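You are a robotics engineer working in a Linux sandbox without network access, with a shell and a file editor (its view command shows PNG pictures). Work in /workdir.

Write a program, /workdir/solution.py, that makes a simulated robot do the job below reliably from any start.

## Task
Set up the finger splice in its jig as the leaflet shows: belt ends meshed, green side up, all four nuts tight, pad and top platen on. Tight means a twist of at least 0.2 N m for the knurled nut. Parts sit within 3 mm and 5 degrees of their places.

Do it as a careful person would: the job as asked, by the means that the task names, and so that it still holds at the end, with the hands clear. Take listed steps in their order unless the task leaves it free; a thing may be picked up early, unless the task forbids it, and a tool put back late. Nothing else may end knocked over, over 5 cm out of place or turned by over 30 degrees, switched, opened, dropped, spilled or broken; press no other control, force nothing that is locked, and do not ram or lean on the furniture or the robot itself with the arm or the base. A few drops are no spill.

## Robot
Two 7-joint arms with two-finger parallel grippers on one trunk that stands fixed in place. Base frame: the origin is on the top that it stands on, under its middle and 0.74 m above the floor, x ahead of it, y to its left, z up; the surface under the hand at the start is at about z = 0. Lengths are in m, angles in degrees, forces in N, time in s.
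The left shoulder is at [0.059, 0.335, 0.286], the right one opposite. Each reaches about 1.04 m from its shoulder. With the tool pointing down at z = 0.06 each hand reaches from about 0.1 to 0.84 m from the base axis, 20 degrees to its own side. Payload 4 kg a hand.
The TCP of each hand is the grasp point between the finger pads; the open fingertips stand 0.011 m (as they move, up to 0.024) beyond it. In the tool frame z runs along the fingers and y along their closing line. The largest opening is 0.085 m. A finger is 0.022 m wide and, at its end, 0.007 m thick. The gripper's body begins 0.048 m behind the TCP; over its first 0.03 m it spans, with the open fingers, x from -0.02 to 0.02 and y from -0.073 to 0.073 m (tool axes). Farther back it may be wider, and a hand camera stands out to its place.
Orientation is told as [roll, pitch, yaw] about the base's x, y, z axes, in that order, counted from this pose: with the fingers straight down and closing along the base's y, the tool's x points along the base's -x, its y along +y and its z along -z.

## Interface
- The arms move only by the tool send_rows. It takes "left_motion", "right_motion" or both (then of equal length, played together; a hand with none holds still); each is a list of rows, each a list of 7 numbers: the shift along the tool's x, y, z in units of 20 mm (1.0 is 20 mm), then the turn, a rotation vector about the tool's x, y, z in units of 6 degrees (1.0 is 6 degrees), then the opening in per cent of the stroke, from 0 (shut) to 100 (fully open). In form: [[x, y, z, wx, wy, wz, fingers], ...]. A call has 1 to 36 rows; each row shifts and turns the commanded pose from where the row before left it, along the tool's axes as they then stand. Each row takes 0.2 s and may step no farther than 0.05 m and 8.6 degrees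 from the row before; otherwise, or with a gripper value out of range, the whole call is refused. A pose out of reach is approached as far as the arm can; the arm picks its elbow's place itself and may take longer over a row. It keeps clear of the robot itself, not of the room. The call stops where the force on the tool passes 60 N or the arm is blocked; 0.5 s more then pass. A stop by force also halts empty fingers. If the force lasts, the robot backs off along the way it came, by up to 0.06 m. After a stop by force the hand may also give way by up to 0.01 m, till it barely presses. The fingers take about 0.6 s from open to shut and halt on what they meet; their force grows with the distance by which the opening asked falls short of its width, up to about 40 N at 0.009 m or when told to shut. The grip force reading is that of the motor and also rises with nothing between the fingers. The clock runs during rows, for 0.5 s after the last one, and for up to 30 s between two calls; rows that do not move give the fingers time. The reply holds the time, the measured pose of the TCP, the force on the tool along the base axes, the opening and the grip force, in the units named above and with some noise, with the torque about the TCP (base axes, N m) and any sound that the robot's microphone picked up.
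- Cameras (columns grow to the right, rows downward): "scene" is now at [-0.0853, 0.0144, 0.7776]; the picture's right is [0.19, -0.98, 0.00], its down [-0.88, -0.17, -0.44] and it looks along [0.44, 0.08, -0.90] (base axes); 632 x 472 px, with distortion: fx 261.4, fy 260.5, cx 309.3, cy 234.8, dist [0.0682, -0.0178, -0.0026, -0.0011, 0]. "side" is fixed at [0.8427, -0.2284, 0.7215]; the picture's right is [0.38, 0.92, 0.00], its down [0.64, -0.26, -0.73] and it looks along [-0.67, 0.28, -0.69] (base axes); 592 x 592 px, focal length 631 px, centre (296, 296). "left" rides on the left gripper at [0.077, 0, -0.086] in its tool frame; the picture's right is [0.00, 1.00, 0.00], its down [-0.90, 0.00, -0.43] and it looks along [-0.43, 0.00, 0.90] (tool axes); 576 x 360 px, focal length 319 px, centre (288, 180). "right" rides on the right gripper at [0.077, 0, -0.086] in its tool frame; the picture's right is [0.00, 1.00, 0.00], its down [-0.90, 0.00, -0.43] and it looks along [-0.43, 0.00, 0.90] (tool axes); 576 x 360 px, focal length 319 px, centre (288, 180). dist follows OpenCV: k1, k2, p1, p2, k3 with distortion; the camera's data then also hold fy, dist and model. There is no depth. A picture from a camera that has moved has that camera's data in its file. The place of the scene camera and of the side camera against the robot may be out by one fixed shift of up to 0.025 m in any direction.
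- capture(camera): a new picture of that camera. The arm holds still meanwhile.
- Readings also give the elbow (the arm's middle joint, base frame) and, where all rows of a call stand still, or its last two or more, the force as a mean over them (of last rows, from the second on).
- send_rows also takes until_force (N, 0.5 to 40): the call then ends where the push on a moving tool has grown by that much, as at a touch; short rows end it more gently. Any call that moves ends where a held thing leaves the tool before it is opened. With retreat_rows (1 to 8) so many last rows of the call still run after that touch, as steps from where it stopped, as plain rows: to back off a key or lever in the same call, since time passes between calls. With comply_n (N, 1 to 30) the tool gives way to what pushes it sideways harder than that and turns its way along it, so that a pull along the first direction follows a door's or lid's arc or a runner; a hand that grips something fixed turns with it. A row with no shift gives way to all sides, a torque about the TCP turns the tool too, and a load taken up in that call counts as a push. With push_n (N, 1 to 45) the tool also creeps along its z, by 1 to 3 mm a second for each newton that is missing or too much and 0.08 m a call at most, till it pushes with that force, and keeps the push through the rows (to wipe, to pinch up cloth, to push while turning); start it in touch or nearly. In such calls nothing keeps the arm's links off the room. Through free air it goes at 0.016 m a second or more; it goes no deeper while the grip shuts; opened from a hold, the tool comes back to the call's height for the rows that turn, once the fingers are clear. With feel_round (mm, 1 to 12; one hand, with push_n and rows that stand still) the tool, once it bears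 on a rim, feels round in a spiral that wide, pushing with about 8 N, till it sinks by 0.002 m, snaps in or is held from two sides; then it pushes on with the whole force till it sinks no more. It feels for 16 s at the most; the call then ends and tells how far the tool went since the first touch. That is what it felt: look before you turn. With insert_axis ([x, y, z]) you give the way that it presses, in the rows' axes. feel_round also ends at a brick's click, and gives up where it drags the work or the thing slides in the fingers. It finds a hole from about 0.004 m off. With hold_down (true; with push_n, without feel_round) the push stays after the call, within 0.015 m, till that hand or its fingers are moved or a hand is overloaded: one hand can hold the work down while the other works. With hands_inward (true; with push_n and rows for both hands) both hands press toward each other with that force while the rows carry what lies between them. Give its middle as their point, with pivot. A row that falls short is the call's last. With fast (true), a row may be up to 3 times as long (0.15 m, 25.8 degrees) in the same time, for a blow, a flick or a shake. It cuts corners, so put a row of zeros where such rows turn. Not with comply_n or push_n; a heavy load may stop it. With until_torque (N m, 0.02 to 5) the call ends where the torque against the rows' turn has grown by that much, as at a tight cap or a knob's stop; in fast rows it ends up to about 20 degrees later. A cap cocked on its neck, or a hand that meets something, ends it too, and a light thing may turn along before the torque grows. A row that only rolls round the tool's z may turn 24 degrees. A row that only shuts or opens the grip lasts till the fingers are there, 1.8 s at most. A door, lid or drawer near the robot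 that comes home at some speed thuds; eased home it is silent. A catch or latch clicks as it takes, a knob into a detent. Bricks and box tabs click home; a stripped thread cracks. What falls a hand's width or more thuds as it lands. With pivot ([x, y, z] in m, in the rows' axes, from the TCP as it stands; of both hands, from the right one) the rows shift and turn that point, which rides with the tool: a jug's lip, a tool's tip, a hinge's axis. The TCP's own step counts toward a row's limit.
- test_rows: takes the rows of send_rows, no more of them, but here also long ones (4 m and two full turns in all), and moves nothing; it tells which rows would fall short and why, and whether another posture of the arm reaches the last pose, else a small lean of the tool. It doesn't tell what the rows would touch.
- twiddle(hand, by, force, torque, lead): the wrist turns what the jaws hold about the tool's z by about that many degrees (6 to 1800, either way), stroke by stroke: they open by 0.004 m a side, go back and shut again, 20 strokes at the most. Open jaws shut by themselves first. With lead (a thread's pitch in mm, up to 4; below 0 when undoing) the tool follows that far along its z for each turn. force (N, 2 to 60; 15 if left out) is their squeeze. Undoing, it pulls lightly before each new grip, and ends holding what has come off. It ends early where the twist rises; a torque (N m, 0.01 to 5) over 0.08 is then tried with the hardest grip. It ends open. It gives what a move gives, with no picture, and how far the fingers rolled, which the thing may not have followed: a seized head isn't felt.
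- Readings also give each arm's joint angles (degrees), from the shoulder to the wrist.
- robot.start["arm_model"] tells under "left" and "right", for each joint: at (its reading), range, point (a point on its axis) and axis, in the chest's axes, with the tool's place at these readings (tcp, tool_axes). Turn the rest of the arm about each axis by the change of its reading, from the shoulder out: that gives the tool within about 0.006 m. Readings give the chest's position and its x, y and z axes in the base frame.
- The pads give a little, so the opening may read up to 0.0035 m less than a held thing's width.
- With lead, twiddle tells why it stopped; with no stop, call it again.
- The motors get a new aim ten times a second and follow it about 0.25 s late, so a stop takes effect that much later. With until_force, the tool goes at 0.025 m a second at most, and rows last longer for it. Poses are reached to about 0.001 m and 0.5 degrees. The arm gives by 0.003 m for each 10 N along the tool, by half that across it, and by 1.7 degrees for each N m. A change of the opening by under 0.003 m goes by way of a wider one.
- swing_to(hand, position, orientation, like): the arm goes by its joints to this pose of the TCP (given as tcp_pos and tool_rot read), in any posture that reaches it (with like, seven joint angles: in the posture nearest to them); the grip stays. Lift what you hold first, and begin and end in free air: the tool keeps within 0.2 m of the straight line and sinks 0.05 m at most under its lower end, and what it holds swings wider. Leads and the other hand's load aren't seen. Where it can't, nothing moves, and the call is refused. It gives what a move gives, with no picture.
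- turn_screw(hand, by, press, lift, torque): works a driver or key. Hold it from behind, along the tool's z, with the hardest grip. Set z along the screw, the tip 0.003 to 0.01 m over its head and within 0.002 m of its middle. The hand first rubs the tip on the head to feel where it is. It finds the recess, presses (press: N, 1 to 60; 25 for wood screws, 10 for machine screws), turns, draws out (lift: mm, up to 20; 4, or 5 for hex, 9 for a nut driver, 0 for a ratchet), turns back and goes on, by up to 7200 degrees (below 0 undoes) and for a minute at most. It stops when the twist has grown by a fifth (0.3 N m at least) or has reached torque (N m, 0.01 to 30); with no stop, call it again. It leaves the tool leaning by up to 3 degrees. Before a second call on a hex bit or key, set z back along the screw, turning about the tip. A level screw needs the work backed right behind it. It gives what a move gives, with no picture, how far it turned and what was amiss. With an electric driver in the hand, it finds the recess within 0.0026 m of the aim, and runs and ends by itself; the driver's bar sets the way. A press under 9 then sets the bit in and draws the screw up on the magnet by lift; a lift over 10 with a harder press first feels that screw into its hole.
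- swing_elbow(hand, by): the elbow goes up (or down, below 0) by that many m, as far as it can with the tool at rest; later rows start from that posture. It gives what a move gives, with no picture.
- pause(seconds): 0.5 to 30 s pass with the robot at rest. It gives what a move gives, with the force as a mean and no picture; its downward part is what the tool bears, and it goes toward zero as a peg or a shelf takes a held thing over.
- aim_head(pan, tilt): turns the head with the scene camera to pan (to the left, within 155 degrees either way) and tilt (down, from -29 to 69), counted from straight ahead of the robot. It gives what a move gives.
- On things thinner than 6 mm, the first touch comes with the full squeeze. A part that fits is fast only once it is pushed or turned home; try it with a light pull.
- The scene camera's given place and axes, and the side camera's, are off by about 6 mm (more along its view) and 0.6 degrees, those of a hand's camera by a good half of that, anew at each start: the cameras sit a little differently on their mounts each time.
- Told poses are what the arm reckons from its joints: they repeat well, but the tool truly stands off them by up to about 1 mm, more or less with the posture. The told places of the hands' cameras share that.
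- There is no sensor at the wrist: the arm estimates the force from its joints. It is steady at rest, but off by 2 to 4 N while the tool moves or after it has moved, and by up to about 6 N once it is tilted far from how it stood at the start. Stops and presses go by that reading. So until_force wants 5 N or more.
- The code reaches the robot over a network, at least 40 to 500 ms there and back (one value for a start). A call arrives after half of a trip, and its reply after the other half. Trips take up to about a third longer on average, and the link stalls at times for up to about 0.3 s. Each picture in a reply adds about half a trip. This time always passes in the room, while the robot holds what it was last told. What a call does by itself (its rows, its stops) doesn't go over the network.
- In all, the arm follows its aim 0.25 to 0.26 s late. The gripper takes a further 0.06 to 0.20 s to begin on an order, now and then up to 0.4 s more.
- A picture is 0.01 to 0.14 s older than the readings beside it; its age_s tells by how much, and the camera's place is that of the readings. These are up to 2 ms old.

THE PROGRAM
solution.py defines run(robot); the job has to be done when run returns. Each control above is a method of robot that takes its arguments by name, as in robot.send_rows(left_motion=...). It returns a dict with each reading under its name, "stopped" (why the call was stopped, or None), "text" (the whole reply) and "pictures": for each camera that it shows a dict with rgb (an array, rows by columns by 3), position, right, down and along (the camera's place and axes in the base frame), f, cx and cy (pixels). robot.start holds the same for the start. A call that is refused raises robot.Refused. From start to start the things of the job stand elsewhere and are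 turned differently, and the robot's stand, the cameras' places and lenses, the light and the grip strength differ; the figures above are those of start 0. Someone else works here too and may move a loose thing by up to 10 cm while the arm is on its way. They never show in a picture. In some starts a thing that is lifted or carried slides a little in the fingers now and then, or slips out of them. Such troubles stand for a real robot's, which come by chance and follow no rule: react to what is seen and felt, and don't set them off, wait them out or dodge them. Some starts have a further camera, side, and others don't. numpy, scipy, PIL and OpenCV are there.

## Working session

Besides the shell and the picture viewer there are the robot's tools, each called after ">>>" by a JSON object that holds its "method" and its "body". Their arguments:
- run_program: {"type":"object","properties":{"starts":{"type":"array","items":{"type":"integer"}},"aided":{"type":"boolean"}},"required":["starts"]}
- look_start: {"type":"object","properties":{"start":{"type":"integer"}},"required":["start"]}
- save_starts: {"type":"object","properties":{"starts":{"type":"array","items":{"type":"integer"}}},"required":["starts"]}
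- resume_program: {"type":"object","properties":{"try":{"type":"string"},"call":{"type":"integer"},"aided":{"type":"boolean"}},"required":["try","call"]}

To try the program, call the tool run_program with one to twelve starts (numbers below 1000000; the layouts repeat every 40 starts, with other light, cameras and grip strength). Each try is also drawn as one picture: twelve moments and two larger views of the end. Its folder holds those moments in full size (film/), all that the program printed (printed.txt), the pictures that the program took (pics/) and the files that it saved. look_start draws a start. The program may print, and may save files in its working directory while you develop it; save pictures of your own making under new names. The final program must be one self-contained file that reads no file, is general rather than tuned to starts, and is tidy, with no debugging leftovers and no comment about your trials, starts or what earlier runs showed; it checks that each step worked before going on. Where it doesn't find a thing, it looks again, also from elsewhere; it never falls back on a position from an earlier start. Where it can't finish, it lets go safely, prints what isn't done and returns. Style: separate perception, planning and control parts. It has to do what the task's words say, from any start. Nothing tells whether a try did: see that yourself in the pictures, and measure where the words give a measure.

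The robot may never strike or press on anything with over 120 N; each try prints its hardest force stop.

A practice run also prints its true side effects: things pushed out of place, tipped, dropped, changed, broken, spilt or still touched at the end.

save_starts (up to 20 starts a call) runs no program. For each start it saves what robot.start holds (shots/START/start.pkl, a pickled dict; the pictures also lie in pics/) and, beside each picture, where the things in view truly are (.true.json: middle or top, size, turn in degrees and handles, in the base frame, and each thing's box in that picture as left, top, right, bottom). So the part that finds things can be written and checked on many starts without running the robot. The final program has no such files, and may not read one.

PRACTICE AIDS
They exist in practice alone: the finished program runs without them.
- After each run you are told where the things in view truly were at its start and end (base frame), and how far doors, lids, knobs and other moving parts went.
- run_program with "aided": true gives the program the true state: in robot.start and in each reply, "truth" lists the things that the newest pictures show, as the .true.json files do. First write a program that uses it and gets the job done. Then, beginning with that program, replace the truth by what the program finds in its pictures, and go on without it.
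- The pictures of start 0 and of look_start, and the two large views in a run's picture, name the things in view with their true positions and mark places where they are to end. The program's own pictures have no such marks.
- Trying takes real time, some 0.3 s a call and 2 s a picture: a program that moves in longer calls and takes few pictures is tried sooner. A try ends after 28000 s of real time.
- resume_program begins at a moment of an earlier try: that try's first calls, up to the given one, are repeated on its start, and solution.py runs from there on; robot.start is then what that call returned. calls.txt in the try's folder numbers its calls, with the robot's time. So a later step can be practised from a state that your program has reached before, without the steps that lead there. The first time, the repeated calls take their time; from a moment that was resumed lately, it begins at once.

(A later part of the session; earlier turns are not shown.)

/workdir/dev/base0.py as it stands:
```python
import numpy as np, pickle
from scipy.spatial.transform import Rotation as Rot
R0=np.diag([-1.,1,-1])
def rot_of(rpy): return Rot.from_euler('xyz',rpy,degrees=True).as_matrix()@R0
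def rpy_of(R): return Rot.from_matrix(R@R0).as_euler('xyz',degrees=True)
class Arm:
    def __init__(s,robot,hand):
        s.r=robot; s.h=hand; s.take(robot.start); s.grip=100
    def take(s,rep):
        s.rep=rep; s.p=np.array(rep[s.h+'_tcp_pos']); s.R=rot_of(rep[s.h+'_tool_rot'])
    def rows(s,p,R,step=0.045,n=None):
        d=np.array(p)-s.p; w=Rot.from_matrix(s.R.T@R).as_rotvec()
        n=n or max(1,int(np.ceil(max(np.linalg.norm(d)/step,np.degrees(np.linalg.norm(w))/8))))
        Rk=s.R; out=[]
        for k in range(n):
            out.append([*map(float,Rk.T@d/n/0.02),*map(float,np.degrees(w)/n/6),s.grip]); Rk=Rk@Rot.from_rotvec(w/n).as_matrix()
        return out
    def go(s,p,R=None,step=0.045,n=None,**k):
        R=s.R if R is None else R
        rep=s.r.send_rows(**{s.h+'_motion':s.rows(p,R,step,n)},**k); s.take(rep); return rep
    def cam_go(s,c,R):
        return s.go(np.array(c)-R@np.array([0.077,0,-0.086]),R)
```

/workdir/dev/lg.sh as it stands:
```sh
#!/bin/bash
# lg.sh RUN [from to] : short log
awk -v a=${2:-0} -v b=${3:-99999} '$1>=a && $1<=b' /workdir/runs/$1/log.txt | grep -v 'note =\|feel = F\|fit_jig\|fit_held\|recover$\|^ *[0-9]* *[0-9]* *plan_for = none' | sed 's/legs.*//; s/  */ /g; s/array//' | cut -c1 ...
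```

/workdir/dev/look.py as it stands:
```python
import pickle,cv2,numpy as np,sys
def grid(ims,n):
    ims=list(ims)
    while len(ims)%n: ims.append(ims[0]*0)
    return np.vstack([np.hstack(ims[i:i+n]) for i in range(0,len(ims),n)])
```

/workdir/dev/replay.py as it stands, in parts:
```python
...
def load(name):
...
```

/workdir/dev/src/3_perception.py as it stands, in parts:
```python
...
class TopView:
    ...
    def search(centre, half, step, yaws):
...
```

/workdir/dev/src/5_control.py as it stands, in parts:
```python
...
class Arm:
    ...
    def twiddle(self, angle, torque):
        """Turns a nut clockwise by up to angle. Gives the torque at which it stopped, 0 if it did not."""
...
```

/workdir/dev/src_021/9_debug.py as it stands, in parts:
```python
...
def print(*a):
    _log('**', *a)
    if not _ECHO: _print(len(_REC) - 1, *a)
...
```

```bash
cd /workdir/dev; ls /workdir/runs | tr '\n' ' '; ls /workdir/runs/022_start11; cat truth.py; cat measure.py | head -40
```

```text
002_start1 004_start0 005_start0 006_start0 007_start0 008_start0 009_start0 010_start0 011_start0 011_start1 012_start0 012_start1 012_start16 012_start2 012_start22 012_start3 012_start33 012_start4 012_start5 012_start7 012_start8 012_start9 013_start0 013_start1 013_start2 013_start4 013_start5 013_start7 013_start8 013_start9 014_start1 014_start10 014_start12 014_start13 014_start2 014_start21 014_start25 014_start7 015_start13 016_start21 017_start1 018_start2 019_start25 020_start12 021_start10 021_start14 021_start16 021_start17 021_start2 021_start22 021_start24 021_start28 021_start3 021_start6 022_start11 022_start15 022_start18 022_start23 022_start27 022_start30 022_start31 022_start34 022_start36 022_start37 022_start38 022_start39 calls.txt
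ctx.pkl
film
film.png
log.txt
pics
printed.txt
rec.pkl
solution.py
import json,glob,pickle
def things(i):
    out={}
    for f in sorted(glob.glob(f'/workdir/shots/{i}/pics/*.true.json')):
        for t in json.load(open(f))['things']:
            out[(t['name'],tuple(t['centre']))]=t
    return list(out.values())
if __name__=='__main__':
    import numpy as np, collections, matplotlib
    d=collections.defaultdict(list)
    for i in range(40):
        if i==19: continue
        for t in things(i): d[t['name']].append(t['centre']+t['size']+[t['yaw'],t['tilt']])
    np.set_printoptions(suppress=True,linewidth=200)
    for k,v in d.items():
        v=np.array(v); print(k,len(v)); print('  ',v.min(0)); print('  ',v.max(0))
import sys; sys.path.insert(0,'dev')
from look import *
from base0 import *
from scipy.ndimage import map_coordinates, gaussian_filter1d
from scipy.optimize import least_squares
P=pickle.load(open('runs/006_start0/pics.pkl','rb'))
def cam(p,d=np.zeros(6)):
    R=np.array([p['right'],p['down'],p['along']]); R=Rot.from_matrix(R).as_matrix()
    return Rot.from_rotvec(d[3:]).as_matrix()@R, p['position']+R.T@d[:3]
def proj(p,Rc,X):
    Y=(X-Rc[1])@Rc[0].T
    return Y[:,:2]/Y[:,2:]*p['f']+[p['cx'],p['cy']]
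G=dict(bu=.15,bv=.055,bz=.01,u0=.055,u1=.105,v=.045,z=.02,w0=.021,w1=.026,wz=.024,s0=.141,s1=.149,sv=.012,sz=.028)
def seg(a,b,n,k): 
    t=np.linspace(0.12,0.88,k)[:,None]; a=np.array(a,float);b=np.array(b,float)
    return np.hstack([a+(b-a)*t,np.tile((b-a)/np.linalg.norm(b-a),(k,1)),np.tile(n,(k,1))])
def model(g):
    S=[]
    def rect(u0,u1,v0,v1,z,pol,k,tag):
        for a,b,n in (((v0,u0,z),(v0,u1,z),(-1,0,0)),((v1,u0,z),(v1,u1,z),(1,0,0)),((v0,u0,z),(v1,u0,z),(0,-1,0)),((v0,u1,z),(v1,u1,z),(0,1,0))):
            s=seg(a,b,n,k); S.append(np.hstack([s,np.full((k,1),pol),np.full((k,1),tag)]))
    rect(-g['bu'],g['bu'],-g['bv'],g['bv'],g['bz'],-1,30,0)
    for s in (1,-1):
        rect(*sorted((s*g['u0'],s*g['u1'])),-g['v'],g['v'],g['z'],1,14,1)
        rect(*sorted((s*g['s0'],s*g['s1'])),-g['sv'],g['sv'],g['sz'],1,5,2)
    return np.vstack(S)
J=np.array([0.272,-0.019,0])
def W(X,j): return X@Rot.from_euler('z',j[2]).as_matrix().T+J+[j[0],j[1],0]
idx=[0,1,2,3,4,5,6,7,8,9,10,11,12,13,14,17]
keys=['bu','bv','bz','u0','u1','v','z','s0','s1','sv','sz']
def unpack(x):
    g=dict(G); g.update(zip(keys,x[:len(keys)])); return g,x[len(keys)],x[len(keys)+4:].reshape(-1,6)
def measure(p,Rc,M,r,j):
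    X=W(M[:,:3],j); uv=proj(p,Rc,X); t=proj(p,Rc,X+1e-4*M[:,3:6])-uv; t/=np.linalg.norm(t,axis=1)[:,None]
    n=t[:,::-1]*[1,-1]; o=proj(p,Rc,X+1e-4*M[:,6:9])-uv; n*=np.sign((n*o).sum(1))[:,None]
    far=((Rc[1]-X)*M[:,6:9]).sum(1)<-0.003
    s=np.arange(-r-2,r+2.01,.25); g=p['rgb'].astype(float).mean(2)
    prof=sum(map_coordinates(g,((uv+k*t)[:,None,:]+s[None,:,None]*n[:,None,:]-.5).transpose(2,0,1)[::-1],order=1) for k in (-1,0,1))/3
    d=-gaussian_filter1d(prof,2.5,axis=1,order=1)*M[:,9:10]*4; d[:,:8]=0; d[:,-8:]=0
    k=d.argmax(1).clip(1,len(s)-2); i=np.arange(len(k)); a,b,c=d[i,k-1],d[i,k],d[i,k+1]
```

```bash
cd /workdir; cat > solution.py <<'E'
import numpy as np
def nuts(robot, tag):
    r = robot.capture(camera='right')
    for t in r.get('truth', []):
        if 'nut' in t['name'] and abs(t['centre'][0]-0.355)<0.02 and abs(t['centre'][1]+0.042)<0.02:
            print(tag, {k: v for k, v in t.items() if k not in ('box','size','name')})
def tw(robot, **k):
    r = robot.twiddle(hand='right', **k)
    print(k, round(r['t']), r['right_tcp_pos'], r['right_joint angles'][-1], [l for l in r['text'].split('\n') if not l.startswith(('left_','right_','chest','head','t:'))])
    nuts(robot, '  ')
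def run(robot):
    nuts(robot, 'start')
    tw(robot, by=1800, force=60, torque=0.34, lead=1.0)
    tw(robot, by=360, force=60, torque=0.34, lead=1.0)
    tw(robot, by=360, force=60, torque=0.34, lead=1.0)
    tw(robot, by=360, force=60, torque=0.22, lead=1.0)
    tw(robot, by=360, force=15, torque=0.34, lead=1.0)
    tw(robot, by=360, force=60, torque=0.34)
E
```

```text
(no output)
```

>>> {"method": "resume_program", "body": {"try": "022_start11", "call": 231, "aided": true}}

```text
start 11: the program ran to its end; ended at 744 s after 13 calls; force stops 0; side effects: none; picture: runs/027_start11/film.png
truly, at the start (base frame, m): lower platen middle [0.496, -0.585, 0.005], turned -133.0 degrees; fingered belt end middle [0.268, 0.17, 0.017], turned -90.0 degrees; fingered belt end middle [0.342, 0.17, 0.017], turned -90.0 degrees; clamp bar middle [0.441, 0.236, 0.005], turned 129.0 degrees; clamp bar middle [0.314, -0.531, 0.005], turned -123.0 degrees; silicone pad middle [0.39, -0.43, 0.015], turned -90.0 degrees; top platen middle [0.135, -0.126, 0.019], turned -91.0 degrees; knurled nut middle [0.441, 0.093, 0.008], turned 2.0 degrees; knurled nut middle [0.207, 0.073, 0.008], turned 140.0 degrees; knurled nut middle [0.218, -0.5, 0.008], turned -142.0 degrees; knurled nut middle [0.197, -0.326, 0.008], turned -32.0 degrees; leaflet middle [0.617, -0.222, 0.133], turned -79.0 degrees
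truly, at the end (base frame, m): lower platen middle [0.32, -0.12, 0.015], turned -90.0 degrees; fingered belt end middle [0.32, -0.059, 0.023], turned -90.0 degrees; fingered belt end middle [0.32, -0.18, 0.023], turned 90.0 degrees; clamp bar middle [0.32, -0.198, 0.03], turned 90.0 degrees; clamp bar middle [0.32, -0.042, 0.03], turned -90.0 degrees; silicone pad middle [0.39, -0.43, 0.015], turned -90.0 degrees; top platen middle [0.135, -0.126, 0.019], turned -91.0 degrees; knurled nut middle [0.285, -0.042, 0.043], turned -136.0 degrees; knurled nut middle [0.355, -0.042, 0.043], turned -126.0 degrees; knurled nut middle [0.218, -0.5, 0.008], turned -142.0 degrees; knurled nut middle [0.197, -0.326, 0.008], turned -32.0 degrees; leaflet middle [0.617, -0.222, 0.133], turned -79.0 degrees
start {'centre': [0.355, -0.042, 0.044], 'yaw': -93.0, 'tilt': 0, 'foot_top_z': [0.036, 0.052]}
{'by': 1800, 'force': 60, 'torque': 0.34, 'lead': 1.0} 540 [0.3548, -0.0417, 0.0645] -171.9 ['fingers rolled: 720.0', 'strokes: 5']
   {'centre': [0.355, -0.042, 0.043], 'yaw': -117.0, 'tilt': 0, 'foot_top_z': [0.035, 0.051]}
{'by': 360, 'force': 60, 'torque': 0.34, 'lead': 1.0} 578 [0.3556, -0.0415, 0.0647] -172.2 ['fingers rolled: 360.0', 'strokes: 3']
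   {'centre': [0.355, -0.042, 0.043], 'yaw': -119.0, 'tilt': 0, 'foot_top_z': [0.035, 0.051]}
{'by': 360, 'force': 60, 'torque': 0.34, 'lead': 1.0} 616 [0.3544, -0.042, 0.0655] -172.1 ['fingers rolled: 360.0', 'strokes: 3']
   {'centre': [0.355, -0.042, 0.043], 'yaw': -121.0, 'tilt': 0, 'foot_top_z': [0.035, 0.051]}
{'by': 360, 'force': 60, 'torque': 0.22, 'lead': 1.0} 676 [0.3549, -0.0416, 0.0651] 40.3 ['fingers rolled: 284.0', 'strokes: 5', 'stopped: the twist at the wrist rose to the torque asked for']
   {'centre': [0.355, -0.042, 0.043], 'yaw': -123.0, 'tilt': 0, 'foot_top_z': [0.035, 0.051]}
{'by': 360, 'force': 15, 'torque': 0.34, 'lead': 1.0} 702 [0.3551, -0.0417, 0.065] -93.2 ['fingers rolled: 360.0', 'strokes: 3']
   {'centre': [0.355, -0.042, 0.043], 'yaw': -125.0, 'tilt': 0, 'foot_top_z': [0.035, 0.051]}
{'by': 360, 'force': 60, 'torque': 0.34} 744 [0.3552, -0.0415, 0.0657] -93.4 ['fingers rolled: 360.0', 'strokes: 4']
   {'centre': [0.355, -0.042, 0.043], 'yaw': -126.0, 'tilt': 0, 'foot_top_z': [0.035, 0.051]}
```

```bash
cd /workdir/runs; for r in 008_start0 009_start0 010_start0; do echo "== $r"; wc $r/printed.txt; grep -i -n 'torque\|yaw\|moment' $r/printed.txt | cut -c1-220 | head -30; done
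```

```text
== 008_start0
  68 1422 7967 008_start0/printed.txt
32:right_moment: [-0.09, 0.15, -0.19]
41:strokes: 6 [74.7, 33.1, 43.2, 127.4, -42.1, 33.9, -129.7] [-0.1, -0.7, 50.2] [{'name': 'knurled nut', 'centre': [0.335, 0.396, 0.008], 'size': [0.026, 0.026, 0.016], 'yaw': -53.0, 'tilt': 0, 'foot_top_z': [0.0, 0.016]
45:right_moment: [0.05, 0.31, 0.06]
54:strokes: 5 [83.8, 38.5, 56.4, 127.4, -50.8, 40.5, -171.5] [-0.6, -0.9, -0.1] [{'name': 'knurled nut', 'centre': [0.335, 0.396, 0.008], 'size': [0.026, 0.026, 0.016], 'yaw': -53.0, 'tilt': 0, 'foot_top_z': [0.0, 0.016]
55:twiddle t 292.6 p [304.5 -98.   63.9] dp [0. 0. 0.] dr [0. 0. 0.] F [1.0, -0.5, 1.5] M [0.11, 0.15, -0.04] w 0.0379 0.0 ['fingers rolled: 180.0', 'strokes: 4', 'stopped: the twist at the wrist rose to the torque asked
56:right_moment: [0.11, 0.15, -0.04]
66:stopped: the twist at the wrist rose to the torque asked for [49.5, 28.1, 7.2, 126.5, -6.1, 25.2, -41.3] [0.1, 1.0, 176.3] [{'name': 'knurled nut', 'centre': [0.335, 0.396, 0.008], 'size': [0.026, 0.026, 0.016], 'yaw'
== 009_start0
  32  639 3489 009_start0/printed.txt
25:twiddle t 218.1 p [304.5 -98.2  60. ] dp [0. 0. 0.] dr [0. 0. 0.] F [-1.3, 0.5, 0.3] M [0.11, -0.06, 0.09] w 0.0379 0.0 ['fingers rolled: 401.0', 'strokes: 4', 'stopped: the twist at the wrist rose to the torque asked
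27:twiddle t 230.6 p [304.5 -98.3  59.7] dp [0. 0. 0.] dr [0. 0. 0.] F [0.9, 0.5, 1.8] M [0.02, 0.12, -0.07] w 0.0379 0.0 ['fingers rolled: 2.0', 'strokes: 2', 'stopped: the twist at the wrist rose to the torque asked fo
== 010_start0
   78  2009 10235 010_start0/printed.txt
```

```bash
cd /workdir/dev; python3 - <<'E'
import replay,glob,os
for run in sorted(os.listdir('/workdir/runs')):
    if not run.startswith(('022','012')): continue
    try: rec=replay.load(run)
    except Exception as e: print(run,e); continue
    out=[];g=0
    for i,(n,k,r) in enumerate(rec):
        if isinstance(r,dict):
            g=max(g,r.get('left_grip_force',0),r.get('right_grip_force',0))
        if n=='twiddle' and k['torque']>0.1:
            t=r['text']; import re
            m=re.search(r'at about ([\d.]+)',t); rolled=re.search(r'rolled: ([\d.]+)',t).group(1)[:-2]; st=re.search(r'strokes: (\d+)',t).group(1)
            out.append(f"{rolled}/{st}:"+(m.group(1) if m else 'T' if 'rose to' in t else '-'))
    print(run,round(g),' '.join(out))
E
```

```text
012_start0 41 
012_start1 30 800/5:- 574/7:0.32 389/7:0.29 470/7:0.30
012_start16 37 810/6:- 511/6:T 426/4:T 483/7:T
012_start2 24 
012_start22 36 
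012_start3 43 
012_start33 0 
012_start4 33 
012_start5 28 800/5:- 392/5:T 215/4:T 578/9:- 315/7:T
012_start7 44 
012_start8 29 810/6:- 418/5:T 540/8:- 701/6:T 228/4:T
012_start9 39 810/6:- 409/6:T 634/9:T 16/2:T
022_start11 22 800/5:- 418/5:0.26 347/7:0.28 471/7:- 771/6:- 720/5:- 547/6:T 810/6:- 540/6:- 440/7:- 600/6:- 761/5:- 540/6:- 720/7:- 540/5:- 596/6:0.24 456/8:0.27 260/6:0.25 325/4:0.28 618/8:- 551/8:0.28
022_start15 30 810/6:- 439/6:T 403/8:T 38/2:T 800/5:- 428/6:- 338/7:- 31/2:T 58/2:T 44/2:T
022_start18 39 780/5:- 426/7:T 950/6:- 2/2:T 586/6:- 42/2:T 790/5:- 428/6:- 161/6:T 272/5:T 81/3:T
022_start23 32 790/5:- 583/7:- 451/7:- 479/5:- 422/7:- 322/4:T 578/6:- 550/8:- 640/5:- 295/5:T 690/5:- 180/4:0.33 820/6:- 540/6:- 424/7:- 18/2:T 296/6:T 487/7:T
022_start27 38 810/6:- 413/6:T 126/3:T 536/9:T 790/5:- 409/6:T 61/2:T 221/5:T
022_start30 29 800/5:- 331/4:T 28/2:T 270/4:0.32 780/5:- 511/5:T 343/5:T 336/8:T
022_start31 34 810/6:- 422/6:- 387/10:T 227/4:T 250/5:T 790/5:- 418/6:T 690/8:- 411/5:T 30/2:T
022_start34 0 
022_start36 44 770/5:- 431/7:T 584/8:T 2/2:T 800/5:- 373/5:T 241/5:T 443/7:- 130/4:T
022_start37 39 930/6:- 474/6:T 311/5:T 1/2:T 960/6:- 244/5:T 130/3:T 368/6:T
022_start38 27 780/5:- 602/6:- 152/4:T 399/8:- 117/4:T 250/4:0.31 790/5:- 404/5:T 218/4:T 409/9:T
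022_start39 36 810/6:- 409/7:T 419/8:- 266/7:T 286/6:T 790/5:- 405/5:T 232/5:T 435/6:- 441/6:- 379/6:- 701/6:- 2/2:T
```

```bash
cd /workdir/runs; cut -c1-200 010_start0/printed.txt | head -80; echo; cut -c1-260 009_start0/printed.txt | tail -22
```

```text
  3     3    > swing_elbow ['left hand out of reach, approached as far as the arm can: row 1']
  6    12    > swing_elbow ['right hand out of reach, approached as far as the arm can: row 1']
 12    29  fit_jig = [-0.1  0.7 -3.2 -0.3  0.1 -0.3] 0.94 265
 15    34  fit_jig = [ 3.8 -0.4  0.5 -0.4  0.3  0. ] 0.95 261
 18    38  fit_jig = [-0.1  0.2 -0.1 -0.2 -0.1 -0. ] 0.94 210
 21    42  fit_jig = [ 0.  -0.   0.5 -0.1 -0.1  0.1] 1.0 215
 21    42  measure_camera = left [ 0.7  3.6 -1.3] [-0.13, -0.05, -0.05] [269.6 -21.5   0.    0.    0.   89.8]
 22    44    > swing_elbow ['left hand out of reach, approached as far as the arm can: row 1']
 27    56  fit_jig = [ 3.4  0.4  2.4 -0.4  0.  -0.3] 0.95 283
 30    61  fit_jig = [ 2.6 -3.1  0.3 -0.1  0.2  0. ] 1.0 216
 33    65  fit_jig = [-0.2  0.2 -0.4 -0.3  0.1  0. ] 0.96 232
 36    68  fit_jig = [-0.1  0.6 -0.4 -0.3 -0.  -0.1] 0.94 212
 36    68  measure_camera = right [-1.6 -3.2  1.1] [-0.1, -0.16, -0.06] [270.1 -19.8   0.    0.    0.   90.7]
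 36    68  note = 0.6 [('lower', 131, 30, 0, 12), ('belt ', 296, 272, 14, 14), ('belt ', 222, 272, 14, 13), ('clamp', 123, -115, 0, 12), ('clamp', 435, 307, 0, 15), ('nut', 354, -254, 0, 14), ('nut', 
 36    68  get_bearings = shift [ 4.6 -1.8  0. ] leaflet [465.4 -87.5   0.    0.    0.   -3. ]
 36    68  fill ===== lower platen real 66
 37    68   plan_now = right seat [131.5  30.3   0.    0.    0.   52. ] lean 0 play 0.007 at [12.  0. 22.] legs 1 [ 58.  26.   3. 117.  -2.  36. -97.]
 39    76   note = 0.17 [('clamp', 123, -115, 0, 12), ('lower', 129, 28, 0), ('nut', 97, -91, 0, 6)]
 40    76   plan_now = right seat [129.5  28.7   0.    0.   -0.   54.1] lean 0 play 0.007 at [12.  0. 22.] legs 1 [ 61.  30. -22. 116.  18.  37. -44.]
 42    82   feel = False [0.4 0.3 0.3]
 43    82   best_fit = [-0.1  0.2  0.  -0.   0.  -0. ] 1.0 132
 48    88   shut = True 0.0559
 49    89   feel = False [-0.1 -0.1 -0.5]
 51    90   fit_held = [-0.3 -0.2 -0.   0.1  0.3 -0. ] 1.0 110
 53    92   fit_held = [ 0.  -0.  -0.   0.   0.1  0. ] 1.0 110
 53    92   fit_jig = [-0.  -0.3 -0.3 -0.2  0.   0. ] 1.0 182
 54    94   feel = False [ 0.5 -0.4  0.4]
 58    97   fit_held = [-0.  -0.  -0.1  0.   0.1  0. ] 1.0 111
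 58    97   fit_jig = [-0.1 -0.2  0.  -0.2  0.  -0. ] 1.0 128
 62   100   fit_held = [-0. -0. -0. -0.  0.  0.] 1.0 111
 62   100   fit_jig = [-0.1 -0.3 -0.1 -0.2  0.  -0. ] 0.99 127
 66   109   feel = False [ 0.1 -0.4  2.5]
 66   109   lower = True [ 0.1 -0.4 -0. ]
 69   112   fit_jig = [-0.1 -0.2 -0.3 -0.2  0.  -0. ] 1.0 181
 69   112   best_fit = [ 2.6 -0.3 -1.2 -0.2  1.6  0.3] 0.74 98
 69   112   sits = False
Trying again: the lower platen does not lie true.
 71   115   feel = False [-0.1 -0.3 -0.6]
 72   115   note = 0.2 [('clamp', 123, -115, 0, 12), ('nut', 354, -254, 0, 14), ('nut', 416, -67, 0, 14), ('nut', 394, 182, 0, 14), ('top p', 390, -168, 0, 14), ('nut', 97, -91, 0, 6), ('lower', 239, 
 73   115   plan_now = none
 76   119   note = 0.3 [('belt ', 296, 272, 14, 14), ('belt ', 222, 272, 14, 13), ('clamp', 435, 307, 0, 15), ('nut', 394, 182, 0, 14), ('nut', 342, 399, 0, 15), ('pad', 340, -335, 12, 14), ('nut', 97
 77   119   plan_now = none
 78   123     > swing_elbow ['right hand out of reach, approached as far as the arm can: row 1']
 81   129   note = 0.7 [('nut', 97, -91, 0, 6), ('lower', 249, -21, 0, 4), ('clamp', 122, -118, 0, 5), ('nut', 355, -251, 0, 6), ('nut', 412, -65, 0, 4), ('top p', 387, -167, 0, 5), ('lower', 295, -22
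 82   129   plan_now = none
 83   129   note = 0.42 [('nut', 97, -91, 0, 6), ('lower', 249, -21, 0, 4), ('clamp', 122, -118, 0, 5), ('nut', 355, -251, 0, 6), ('nut', 412, -65, 0, 4), ('top p', 387, -167, 0, 5), ('lower', 295, -2
 84   129   plan_now = none
 85   129   note = 0.42 [('nut', 97, -91, 0, 6), ('lower', 249, -21, 0, 4), ('clamp', 122, -118, 0, 5), ('nut', 355, -251, 0, 6), ('nut', 412, -65, 0, 4), ('top p', 387, -167, 0, 5), ('lower', 295, -2
 86   129   plan_now = none
 89   148   note = 0.42 [('nut', 97, -91, 0, 6), ('lower', 249, -21, 0, 4), ('clamp', 122, -118, 0, 5), ('nut', 355, -251, 0, 6), ('nut', 412, -65, 0, 4), ('top p', 387, -167, 0, 5), ('lower', 295, -2
 90   148   plan_now = none
 91   154     > swing_elbow ['left hand out of reach, approached as far as the arm can: row 1']
 96   162   note = 0.42 [('nut', 97, -91, 0, 6), ('lower', 249, -21, 0, 4), ('clamp', 122, -118, 0, 5), ('nut', 412, -65, 0, 4), ('top p', 387, -167, 0, 5), ('lower', 295, -22, 0, 13), ('nut', 469, 69
 97   162   plan_now = none
102   174   note = 0.42 [('lower', 249, -21, 0, 4), ('nut', 412, -65, 0, 4), ('top p', 387, -167, 0, 5), ('nut', 469, 692, 0, 6), ('belt ', 291, 268, 14, 6), ('clamp', 426, 302, 0, 5), ('nut', 333, 39
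103   174   plan_now = none
108   190   note = 0.42 [('lower', 249, -21, 0, 4), ('nut', 469, 692, 0, 6), ('belt ', 291, 268, 14, 6), ('clamp', 426, 302, 0, 5), ('nut', 333, 394, 0, 6), ('nut', 351, -251, 0, 6), ('pad', 340, -330
109   190   plan_now = none
110   194     > swing_elbow ['right hand out of reach, approached as far as the arm can: row 1']
115   203   note = 0.42 [('lower', 249, -21, 0, 4), ('nut', 469, 692, 0, 6), ('belt ', 291, 268, 14, 6), ('clamp', 426, 302, 0, 5), ('nut', 333, 394, 0, 6), ('nut', 351, -251, 0, 6), ('pad', 340, -330
116   203   plan_now = none
117   210     > swing_elbow ['left hand out of reach, approached as far as the arm can: row 1']
122   223   note = 0.42 [('lower', 249, -21, 0, 4), ('nut', 469, 692, 0, 6), ('belt ', 291, 268, 14, 6), ('clamp', 426, 302, 0, 5), ('nut', 333, 394, 0, 6), ('nut', 351, -251, 0, 6), ('pad', 340, -330
123   223   plan_now = none
124   227     > swing_elbow ['right hand out of reach, approached as far as the arm can: row 1']
129   240   note = 0.42 [('lower', 249, -21, 0, 4), ('belt ', 291, 268, 14, 6), ('clamp', 426, 302, 0, 5), ('nut', 333, 394, 0, 6), ('nut', 351, -251, 0, 6), ('pad', 340, -330, 12, 6), ('belt ', 219, 
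130   240   plan_now = none
131   244     > swing_elbow ['left hand out of reach, approached as far as the arm can: row 1']
136   254   note = 0.42 [('lower', 249, -21, 0, 4), ('belt ', 291, 268, 14, 6), ('clamp', 426, 302, 0, 5), ('nut', 333, 394, 0, 6), ('nut', 351, -251, 0, 6), ('pad', 340, -330, 12, 6), ('belt ', 219, 
137   254   plan_now = none
142   267   note = 0.42 [('lower', 249, -21, 0, 4), ('belt ', 291, 268, 14, 6), ('clamp', 426, 302, 0, 5), ('nut', 333, 394, 0, 6), ('nut', 351, -251, 0, 6), ('pad', 340, -330, 12, 6), ('belt ', 219, 
143   267   plan_now = none
144   270     > swing_elbow ['left hand out of reach, approached as far as the arm can: row 1']
149   274   note = 0.42 [('lower', 249, -21, 0, 4), ('belt ', 291, 268, 14, 6), ('clamp', 426, 302, 0, 5), ('nut', 333, 394, 0, 6), ('nut', 351, -251, 0, 6), ('pad', 340, -330, 12, 6), ('belt ', 219, 
150   274   plan_now = none
152   279    > swing_elbow ['right hand out of reach, approached as far as the arm can: row 1']
Stopped, as no lower platen was found in reach. Not done: lower platen not in place, belt end not in place, belt end not in place, clamp bar not in place, clamp bar not in place, nut not in place, nut
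154   281  END real 316 cpu 64

     [0.2, -0.1, 20.0] [1.2, 47.0, -63.3, 124.2, 60.0, 48.9, 96.7] [360.0, -90.0] 27
rows t 156.8 p [304.5 -98.6  63.7] dp [0. 0. 0.] dr [0. 0. 0.] F [1.2, -5.2, -1.0] M [0.09, 0.34, 0.16] w 0.0252 10.4 []
     [0.0, -0.3, 79.4] [86.2, 42.0, 63.2, 127.6, -56.3, 46.2, -85.1] [100.0, -360.0] 33
[([0.269, -0.097, 0.03], 90.0, 0), ([0.305, -0.098, 0.045], 2.0, 0)]
rows t 162.1 p [305.1 -97.5  64.5] dp [0. 0. 0.] dr [0. 0. 0.] F [0.2, -0.3, 1.9] M [0.09, 0.17, -0.01] w 0.0336 0.1 []
     [0.3, -0.2, 20.1] [0.9, 47.7, -64.0, 124.4, 60.9, 49.4, 95.8] [360.0, -90.0] 38
rows t 166.8 p [304.7 -98.3  62.9] dp [0. 0. 0.] dr [0. 0. 0.] F [1.4, -4.8, -1.1] M [-0.04, 0.24, -0.05] w 0.0252 10.3 []
     [0.0, -0.3, 79.3] [84.2, 40.1, 59.5, 127.6, -54.2, 43.4, -87.5] [100.0, -360.0] 46
[([0.269, -0.097, 0.03], 90.0, 0), ([0.305, -0.098, 0.044], 68.0, 0)]
rows t 172.2 p [304.9 -97.4  63.3] dp [0. 0. 0.] dr [0. 0. 0.] F [1.6, -0.7, 0.2] M [0.18, 0.29, -0.02] w 0.0336 0.0 []
     [0.2, -0.1, 19.8] [0.6, 48.6, -65.0, 124.3, 61.8, 50.4, 94.7] [360.0, -90.0] 51
rows t 177.0 p [304.6 -98.6  61.9] dp [0. 0. 0.] dr [0. 0. 0.] F [0.4, -5.1, 1.7] M [-0.02, 0.0, 0.06] w 0.0252 9.8 []
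     [-0.1, -0.1, 79.5] [82.8, 39.0, 56.8, 127.5, -52.5, 41.6, -89.3] [100.0, -360.0] 59
[([0.269, -0.097, 0.03], 90.0, 1), ([0.305, -0.098, 0.043], 137.0, 0)]
twiddle t 218.1 p [304.5 -98.2  60. ] dp [0. 0. 0.] dr [0. 0. 0.] F [-1.3, 0.5, 0.3] M [0.11, -0.06, 0.09] w 0.0379 0.0 ['fingers rolled: 401.0', 'strokes: 4', 'stopped: the twist at the wrist rose to the torque asked for']
[-0.1, 0.2, 70.8] [([0.27, -0.097, 0.032], 90.0, 8), ([0.305, -0.098, 0.042], 74.0, 0)] 123
twiddle t 230.6 p [304.5 -98.3  59.7] dp [0. 0. 0.] dr [0. 0. 0.] F [0.9, 0.5, 1.8] M [0.02, 0.12, -0.07] w 0.0379 0.0 ['fingers rolled: 2.0', 'strokes: 2', 'stopped: the twist at the wrist rose to the torque asked for']
[0.1, 0.3, 53.5] [([0.27, -0.097, 0.032], 90.0, 7), ([0.305, -0.098, 0.042], 66.0, 0)] 138
twiddle t 290.5 p [305.  -98.1  59.4] dp [0. 0. 0.] dr [0. 0. 0.] F [3.1, -0.3, -0.5] M [0.07, 0.49, 0.01] w 0.0379 0.0 ['fingers rolled: 590.0', 'strokes: 4']
[0.1, 0.5, 4.2] [([0.27, -0.097, 0.032], 90.0, 7), ([0.305, -0.098, 0.042], 49.0, 0)] 207
twiddle t 341.2 p [304.9 -97.4  59.2] dp [0. 0. 0.] dr [0. 0. 0.] F [0.4, -2.2, 0.3] M [0.37, 0.06, -0.13] w 0.0379 0.1 ['fingers rolled: 239.0', 'strokes: 5', 'stopped: it turns too hard, or the strokes slip, at about 0.43 N m']
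[0.3, -0.2, 93.0] [([0.27, -0.097, 0.032], 90.0, 7), ([0.305, -0.098, 0.042], 47.0, 0)] 287
```

```bash
cd /workdir; cat > solution.py <<'E'
import numpy as np
def nuts(robot):
    r = robot.capture(camera='right')
    for t in r.get('truth', []):
        if 'nut' in t['name'] and abs(t['centre'][0]-0.355)<0.02 and abs(t['centre'][1]+0.042)<0.02:
            return t['yaw']
def tw(robot, **k):
    r = robot.twiddle(hand='right', **k)
    print(k, round(r['t']), r['right_tcp_pos'], r['right_joint angles'][-1], [l for l in r['text'].split('\n') if not l.startswith(('left_','right_','chest','head','t:'))], nuts(robot))
    return r
def send(robot, rows, **k):
    return robot.send_rows(right_motion=rows, **k)
def st(r): return f"M{r['right_moment']} yaw {r['right_tool_rot'][2]} g{r['right_grip_force']}" + (' STOP ' + r['stopped'][:40] if r['stopped'] else '')
def stroke(robot, angle, step, still=0, **k):
    a = send(robot, [[0,0,0,0,0,0,0]]*3)
    n = int(round(angle/step))
    b = send(robot, [[0,0,0,0,0,step/6,0]]*n + [[0,0,0,0,0,0,0]]*still, **k)
    c = send(robot, [[0,0,0,0,0,0,0]]*2)
    d = send(robot, [[0,0,0,0,0,0,42]]*3)
    print(angle, step, k, round(d['t']), 'Mz shut %.2f turned %.2f later %.2f open %.2f' % tuple(r['right_moment'][2] for r in (a,b,c,d)), 'tool', a['right_tool_rot'][2], b['right_tool_rot'][2], d['right_tool_rot'][2], 'grip', c['right_grip_force'], b['stopped'], 'NUT', nuts(robot), 'j7', d['right_joint angles'][-1])
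def back(robot, angle):
    n = int(np.ceil(angle/24)); send(robot, [[0,0,0,0,0,-angle/n/6,42]]*n + [[0,0,0,0,0,0,42]])
def run(robot):
    print(nuts(robot), robot.start['right_joint angles'])
    r = tw(robot, by=320, force=15, torque=0.08, lead=1.0)
    j7 = r['right_joint angles'][-1]
    if j7 > -100: back(robot, j7 + 100)
    for i in range(12): stroke(robot, 8, 2)
    back(robot, 100)
    stroke(robot, 30, 3); stroke(robot, 60, 6); back(robot, 90)
    stroke(robot, 72, 24); stroke(robot, 30, 1); back(robot, 100)
    stroke(robot, 48, 6, until_torque=0.34); stroke(robot, 48, 6, until_torque=0.2); back(robot, 60)
    stroke(robot, 48, 3, until_torque=0.2)
E
```

```text
(no output)
```

>>> {"method": "resume_program", "body": {"try": "022_start11", "call": 231, "aided": true}}

```text
start 11: the program ran to its end; ended at 626 s after 102 calls; force stops 0; side effects: none; picture: runs/028_start11/film.png
truly, at the start (base frame, m): lower platen middle [0.496, -0.585, 0.005], turned -133.0 degrees; fingered belt end middle [0.268, 0.17, 0.017], turned -90.0 degrees; fingered belt end middle [0.342, 0.17, 0.017], turned -90.0 degrees; clamp bar middle [0.441, 0.236, 0.005], turned 129.0 degrees; clamp bar middle [0.314, -0.531, 0.005], turned -123.0 degrees; silicone pad middle [0.39, -0.43, 0.015], turned -90.0 degrees; top platen middle [0.135, -0.126, 0.019], turned -91.0 degrees; knurled nut middle [0.441, 0.093, 0.008], turned 2.0 degrees; knurled nut middle [0.207, 0.073, 0.008], turned 140.0 degrees; knurled nut middle [0.218, -0.5, 0.008], turned -142.0 degrees; knurled nut middle [0.197, -0.326, 0.008], turned -32.0 degrees; leaflet middle [0.617, -0.222, 0.133], turned -79.0 degrees
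truly, at the end (base frame, m): lower platen middle [0.32, -0.12, 0.015], turned -90.0 degrees; fingered belt end middle [0.32, -0.059, 0.023], turned -90.0 degrees; fingered belt end middle [0.32, -0.18, 0.023], turned 90.0 degrees; clamp bar middle [0.32, -0.198, 0.03], turned 90.0 degrees; clamp bar middle [0.32, -0.042, 0.03], turned -90.0 degrees; silicone pad middle [0.39, -0.43, 0.015], turned -90.0 degrees; top platen middle [0.135, -0.126, 0.019], turned -91.0 degrees; knurled nut middle [0.285, -0.042, 0.043], turned -136.0 degrees; knurled nut middle [0.355, -0.042, 0.043], turned -118.0 degrees; knurled nut middle [0.197, -0.326, 0.008], turned -32.0 degrees; leaflet middle [0.617, -0.222, 0.133], turned -79.0 degrees
.0641] -139.7 ['fingers rolled: 320.0', 'strokes: 3'] -53.0
8 2 {} 510 Mz shut 0.17 turned 0.07 later 0.02 open 0.01 tool 49.2 41.2 41.2 grip 21.5 None NUT -61.0 j7 -146.1
8 2 {} 515 Mz shut 0.09 turned 0.12 later 0.05 open 0.05 tool 41.2 33.1 33.1 grip 22.2 None NUT -69.0 j7 -152.6
8 2 {} 520 Mz shut 0.06 turned 0.09 later 0.07 open 0.14 tool 33.1 25.2 25.2 grip 21.0 None NUT -77.0 j7 -158.8
8 2 {} 526 Mz shut 0.10 turned 0.15 later 0.07 open 0.07 tool 25.2 17.2 17.2 grip 22.1 None NUT -85.0 j7 -165.4
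8 2 {} 532 Mz shut 0.09 turned 0.06 later 0.03 open -0.05 tool 17.3 9.3 9.2 grip 21.6 None NUT -93.0 j7 -167.6
8 2 {} 537 Mz shut 0.01 turned 0.08 later 0.07 open -0.06 tool 9.2 1.2 1.1 grip 21.6 None NUT -101.0 j7 -172.5
8 2 {} 543 Mz shut 0.02 turned 0.16 later 0.11 open 0.04 tool 1.1 -6.7 -6.8 grip 22.0 None NUT -108.0 j7 -175.0
8 2 {} 548 Mz shut -0.01 turned 0.11 later -0.04 open -0.02 tool -6.8 -14.8 -14.9 grip 22.1 None NUT -112.0 j7 -175.4
8 2 {} 554 Mz shut -0.04 turned -0.02 later -0.03 open 0.02 tool -14.9 -21.9 -21.9 grip 21.4 None NUT -113.0 j7 -175.2
8 2 {} 559 Mz shut 0.06 turned 0.08 later 0.10 open 0.10 tool -21.9 -21.9 -21.9 grip 21.9 None NUT -113.0 j7 -175.2
8 2 {} 564 Mz shut 0.05 turned 0.03 later 0.03 open 0.01 tool -21.9 -21.9 -21.9 grip 21.8 None NUT -113.0 j7 -175.2
8 2 {} 569 Mz shut 0.05 turned 0.06 later 0.02 open 0.07 tool -21.9 -21.9 -21.9 grip 22.0 None NUT -113.0 j7 -175.2
30 3 {} 579 Mz shut -0.01 turned 0.17 later 0.17 open 0.07 tool 78.2 48.2 48.1 grip 21.9 None NUT -114.0 j7 -116.3
60 6 {} 585 Mz shut 0.07 turned 0.12 later 0.05 open 0.08 tool 48.1 -12.0 -12.0 grip 21.5 None NUT -115.0 j7 -173.5
72 24 {} 593 Mz shut -0.03 turned 0.15 later 0.07 open 0.11 tool 78.1 6.3 5.8 grip 22.7 None NUT -116.0 j7 -160.5
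30 1 {} 603 Mz shut 0.05 turned 0.21 later 0.20 open 0.12 tool 5.8 -21.7 -22.3 grip 21.7 None NUT -118.0 j7 -175.6
48 6 {'until_torque': 0.34} 613 Mz shut 0.15 turned 0.12 later 0.09 open 0.04 tool 77.9 30.2 30.1 grip 22.0 None NUT -118.0 j7 -133.2
48 6 {'until_torque': 0.2} 618 Mz shut 0.06 turned 0.16 later 0.18 open 0.16 tool 30.1 24.3 24.3 grip 21.7 stopped in row 3 (right hand): the torque grew by the amount asked; the commanded pose is now the measured one NUT -118.0 j7 -138.7
48 3 {'until_torque': 0.2} 626 Mz shut -0.08 turned 0.06 later 0.16 open 0.26 tool 84.6 72.8 72.9 grip 22.1 stopped in row 5 (right hand): the torque grew by the amount asked; the commanded pose is now the measured one NUT -118.0 j7 -111.2
```

```bash
cd /workdir/dev; python3 - <<'E'
import replay
rec=replay.load('022_start36')
for i,(n,k,r) in enumerate(rec):
    if n=='twiddle':
        s=k['hand']; print(i,round(r['t']),k,r[s+'_tcp_pos'],r[s+'_joint angles'], rec[i+1][0])
E
./lg.sh 022_start36 140 175; ./lg.sh 022_start15 235 262
```

```text
222 419 {'hand': 'right', 'by': 1044.0, 'force': 15, 'torque': 0.08, 'lead': 1.0} [0.2845, 0.2075, 0.0659] [84.6, 53.3, 33.6, 75.6, -30.1, 59.7, -165.3] capture
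225 452 {'hand': 'right', 'by': 331.03725537138126, 'force': 15, 'torque': 0.08, 'lead': 1.0} [0.2847, 0.208, 0.0652] [80.6, 52.0, 26.0, 75.2, -24.1, 58.0, -140.1] capture
257 561 {'hand': 'right', 'by': 1800.0, 'force': 15, 'torque': 0.34, 'lead': 1.0} [0.3548, 0.2074, 0.0658] [74.9, 56.3, 30.2, 66.8, -28.2, 63.9, -167.5] capture
259 629 {'hand': 'right', 'by': 1800.0, 'force': 15, 'torque': 0.34, 'lead': 1.0} [0.3548, 0.2079, 0.067] [52.8, 56.1, -17.8, 64.3, 16.0, 62.5, 14.2] capture
270 708 {'hand': 'right', 'by': 1800.0, 'force': 15, 'torque': 0.34, 'lead': 1.0} [0.2859, 0.2087, 0.0641] [63.8, 50.8, -6.4, 74.4, 6.0, 54.8, -32.0] capture
279 728 {'hand': 'right', 'by': 1800.0, 'force': 15, 'torque': 0.34, 'lead': 1.0} [0.3541, 0.2076, 0.065] [60.3, 54.3, -1.7, 65.7, 1.4, 60.2, -42.7] capture
310 843 {'hand': 'left', 'by': 1044.0, 'force': 15, 'torque': 0.08, 'lead': 1.0} [0.2849, 0.0508, 0.0668] [8.0, 51.4, -67.5, 120.9, 62.7, 54.4, 163.8] capture
313 886 {'hand': 'left', 'by': 370.4747252417936, 'force': 15, 'torque': 0.08, 'lead': 1.0} [0.285, 0.051, 0.0646] [31.0, 33.3, -26.9, 120.7, 27.0, 32.2, 29.1] capture
370 1030 {'hand': 'left', 'by': 1800.0, 'force': 15, 'torque': 0.34, 'lead': 1.0} [0.355, 0.05, 0.0664] [6.2, 49.4, -58.7, 112.2, 55.8, 51.8, 164.3] capture
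373 1080 {'hand': 'left', 'by': 1800.0, 'force': 15, 'torque': 0.34, 'lead': 1.0} [0.3547, 0.0508, 0.0656] [27.9, 35.9, -22.4, 112.3, 23.2, 36.1, 37.6] capture
385 1129 {'hand': 'left', 'by': 1800.0, 'force': 15, 'torque': 0.34, 'lead': 1.0} [0.2844, 0.0507, 0.0661] [32.2, 32.6, -26.3, 121.5, 28.4, 31.4, 34.8] capture
396 1198 {'hand': 'left', 'by': 1800.0, 'force': 15, 'torque': 0.34, 'lead': 1.0} [0.3546, 0.0515, 0.0658] [21.2, 37.9, -31.7, 112.4, 31.5, 38.1, 53.9] capture
399 1227 {'hand': 'left', 'by': 1800.0, 'force': 15, 'torque': 0.34, 'lead': 1.0} [0.355, 0.0508, 0.0644] [28.7, 35.8, -20.8, 112.3, 21.1, 35.6, 24.4] capture
142 235 lower = True [-0. -0.1 0.4]
145 238 best_fit = [-0.9 0.4 -0. -0.1 -0.4 0.1] 1.0 80
145 238 sits = True
145 238 work_on ===== clamp bar real 316
153 245 plan_for = left seat [194.8 560.7 0. 0. 0. 34. ] lean 0 play 0.007 at [ 0. 0. 27.] 
157 253 plan_for = left seat [195. 561.4 -0. 0. -0. 33.7] lean 0 play 0.007 at [ 0. 0. 27.] 
159 259 feel = True [-0.2 -0.4 4.6]
159 259 ** Trying again: the fingers met something on their way to the clamp bar.
162 264 work_on ===== clamp bar real 357
163 264 plan_for = left seat [212.5 612.2 -0. 0. -0. 38. ] lean 0 play 0.007 at [ 0. 0. 27.] 
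166 270 plan_for = left seat [212. 612.1 -0. 0. -0. 37.9] lean 0 play 0.007 at [ 0. 0. 27.] 
169 276 exact = (([ 0.3, 0.1, -0. , -0. , 0. , -0. ]), 0)
171 280 shut = True 0.0199
236 449 feel = True [-0.1 0.1 5.7]
236 449 start_nut = False [-0.1 0.1 6.7]
239 453 feel = True [-0.1 -0.6 5.9]
239 453 start_nut = False [-0.1 -0.6 6.9]
245 459 feel = True [ 0.6 -0. 5.6]
245 459 start_nut = False [ 0.6 -0. 6.6]
248 462 feel = True [0.6 0.1 5.7]
248 462 start_nut = False [0.6 0.1 6.7]
252 467 feel = True [-0.6 0.2 5.5]
252 467 start_nut = False [-0.6 0.2 6.5]
253 468 ** Trying again: the nut did not go into its place.
260 479 feel = True [ 0.2 0.2 13.1]
```

```bash
cd /workdir; cat > solution.py <<'E'
import numpy as np
OPEN=44
def nuts(robot):
    r = robot.capture(camera='right')
    for t in r.get('truth', []):
        if 'nut' in t['name'] and abs(t['centre'][0]-0.355)<0.02 and abs(t['centre'][1]-0.2075)<0.02:
            return t['yaw']
def send(robot, rows, **k):
    return robot.send_rows(right_motion=rows, **k)
def roll(robot, angle, step, jaws, **k):
    n = int(np.ceil(abs(angle)/step)); return send(robot, [[0,0,0,0,0,angle/n/6,jaws]]*n, **k)
def to_j7(robot, want):
    for _ in range(2):
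        r = send(robot, [[0,0,0,0,0,0,OPEN]]*2); d = r['right_joint angles'][-1] - want
        if abs(d) > 15: roll(robot, d*1.1, 24, OPEN)
def stroke(robot, angle, step, jaws=0, **k):
    a = send(robot, [[0,0,0,0,0,0,jaws]]*5)
    b = roll(robot, angle, step, jaws, **k)
    send(robot, [[0,0,0,0,0,0,OPEN]]*3)
    y = nuts(robot)
    print(angle, step, round(jaws,1), k, 'grip', a['right_grip_force'], b['right_grip_force'], 'w', b['right_width'], 'rolled %.1f' % ((a['right_tool_rot'][2]-b['right_tool_rot'][2]+180)%360-180), 'stop' if b['stopped'] else '', 'NUT', y, 'j7', b['right_joint angles'][-1])
    return y
def run(robot):
    print(nuts(robot))
    r = robot.twiddle(hand='right', by=600, force=15, torque=0.08, lead=1.0); y0 = nuts(robot); print([l for l in r['text'].split('\n') if not l.startswith(('left_','right_','chest','head','t:'))], y0)
    to_j7(robot, 20)
    y = stroke(robot, 100, 4, 100*(25.4-1.8)/85); y0 = y
    def loosen(y):
        to_j7(robot, -40); stroke(robot, -((y0 + 35 - y + 180) % 360 - 180), 4); to_j7(robot, 20)
    for short in (1.0, 2.0, 3.0, 4.5, 6.5, 25.4):
        loosen(y); y = stroke(robot, 108, 3, 100*(25.4-short)/85)
    for x in (0.1, 0.15, 0.2, 0.25, 0.3, 0.35, 0.2, 0.3):
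        loosen(y); y = stroke(robot, 90, 2.5, until_torque=x)
E
```

```text
(no output)
```

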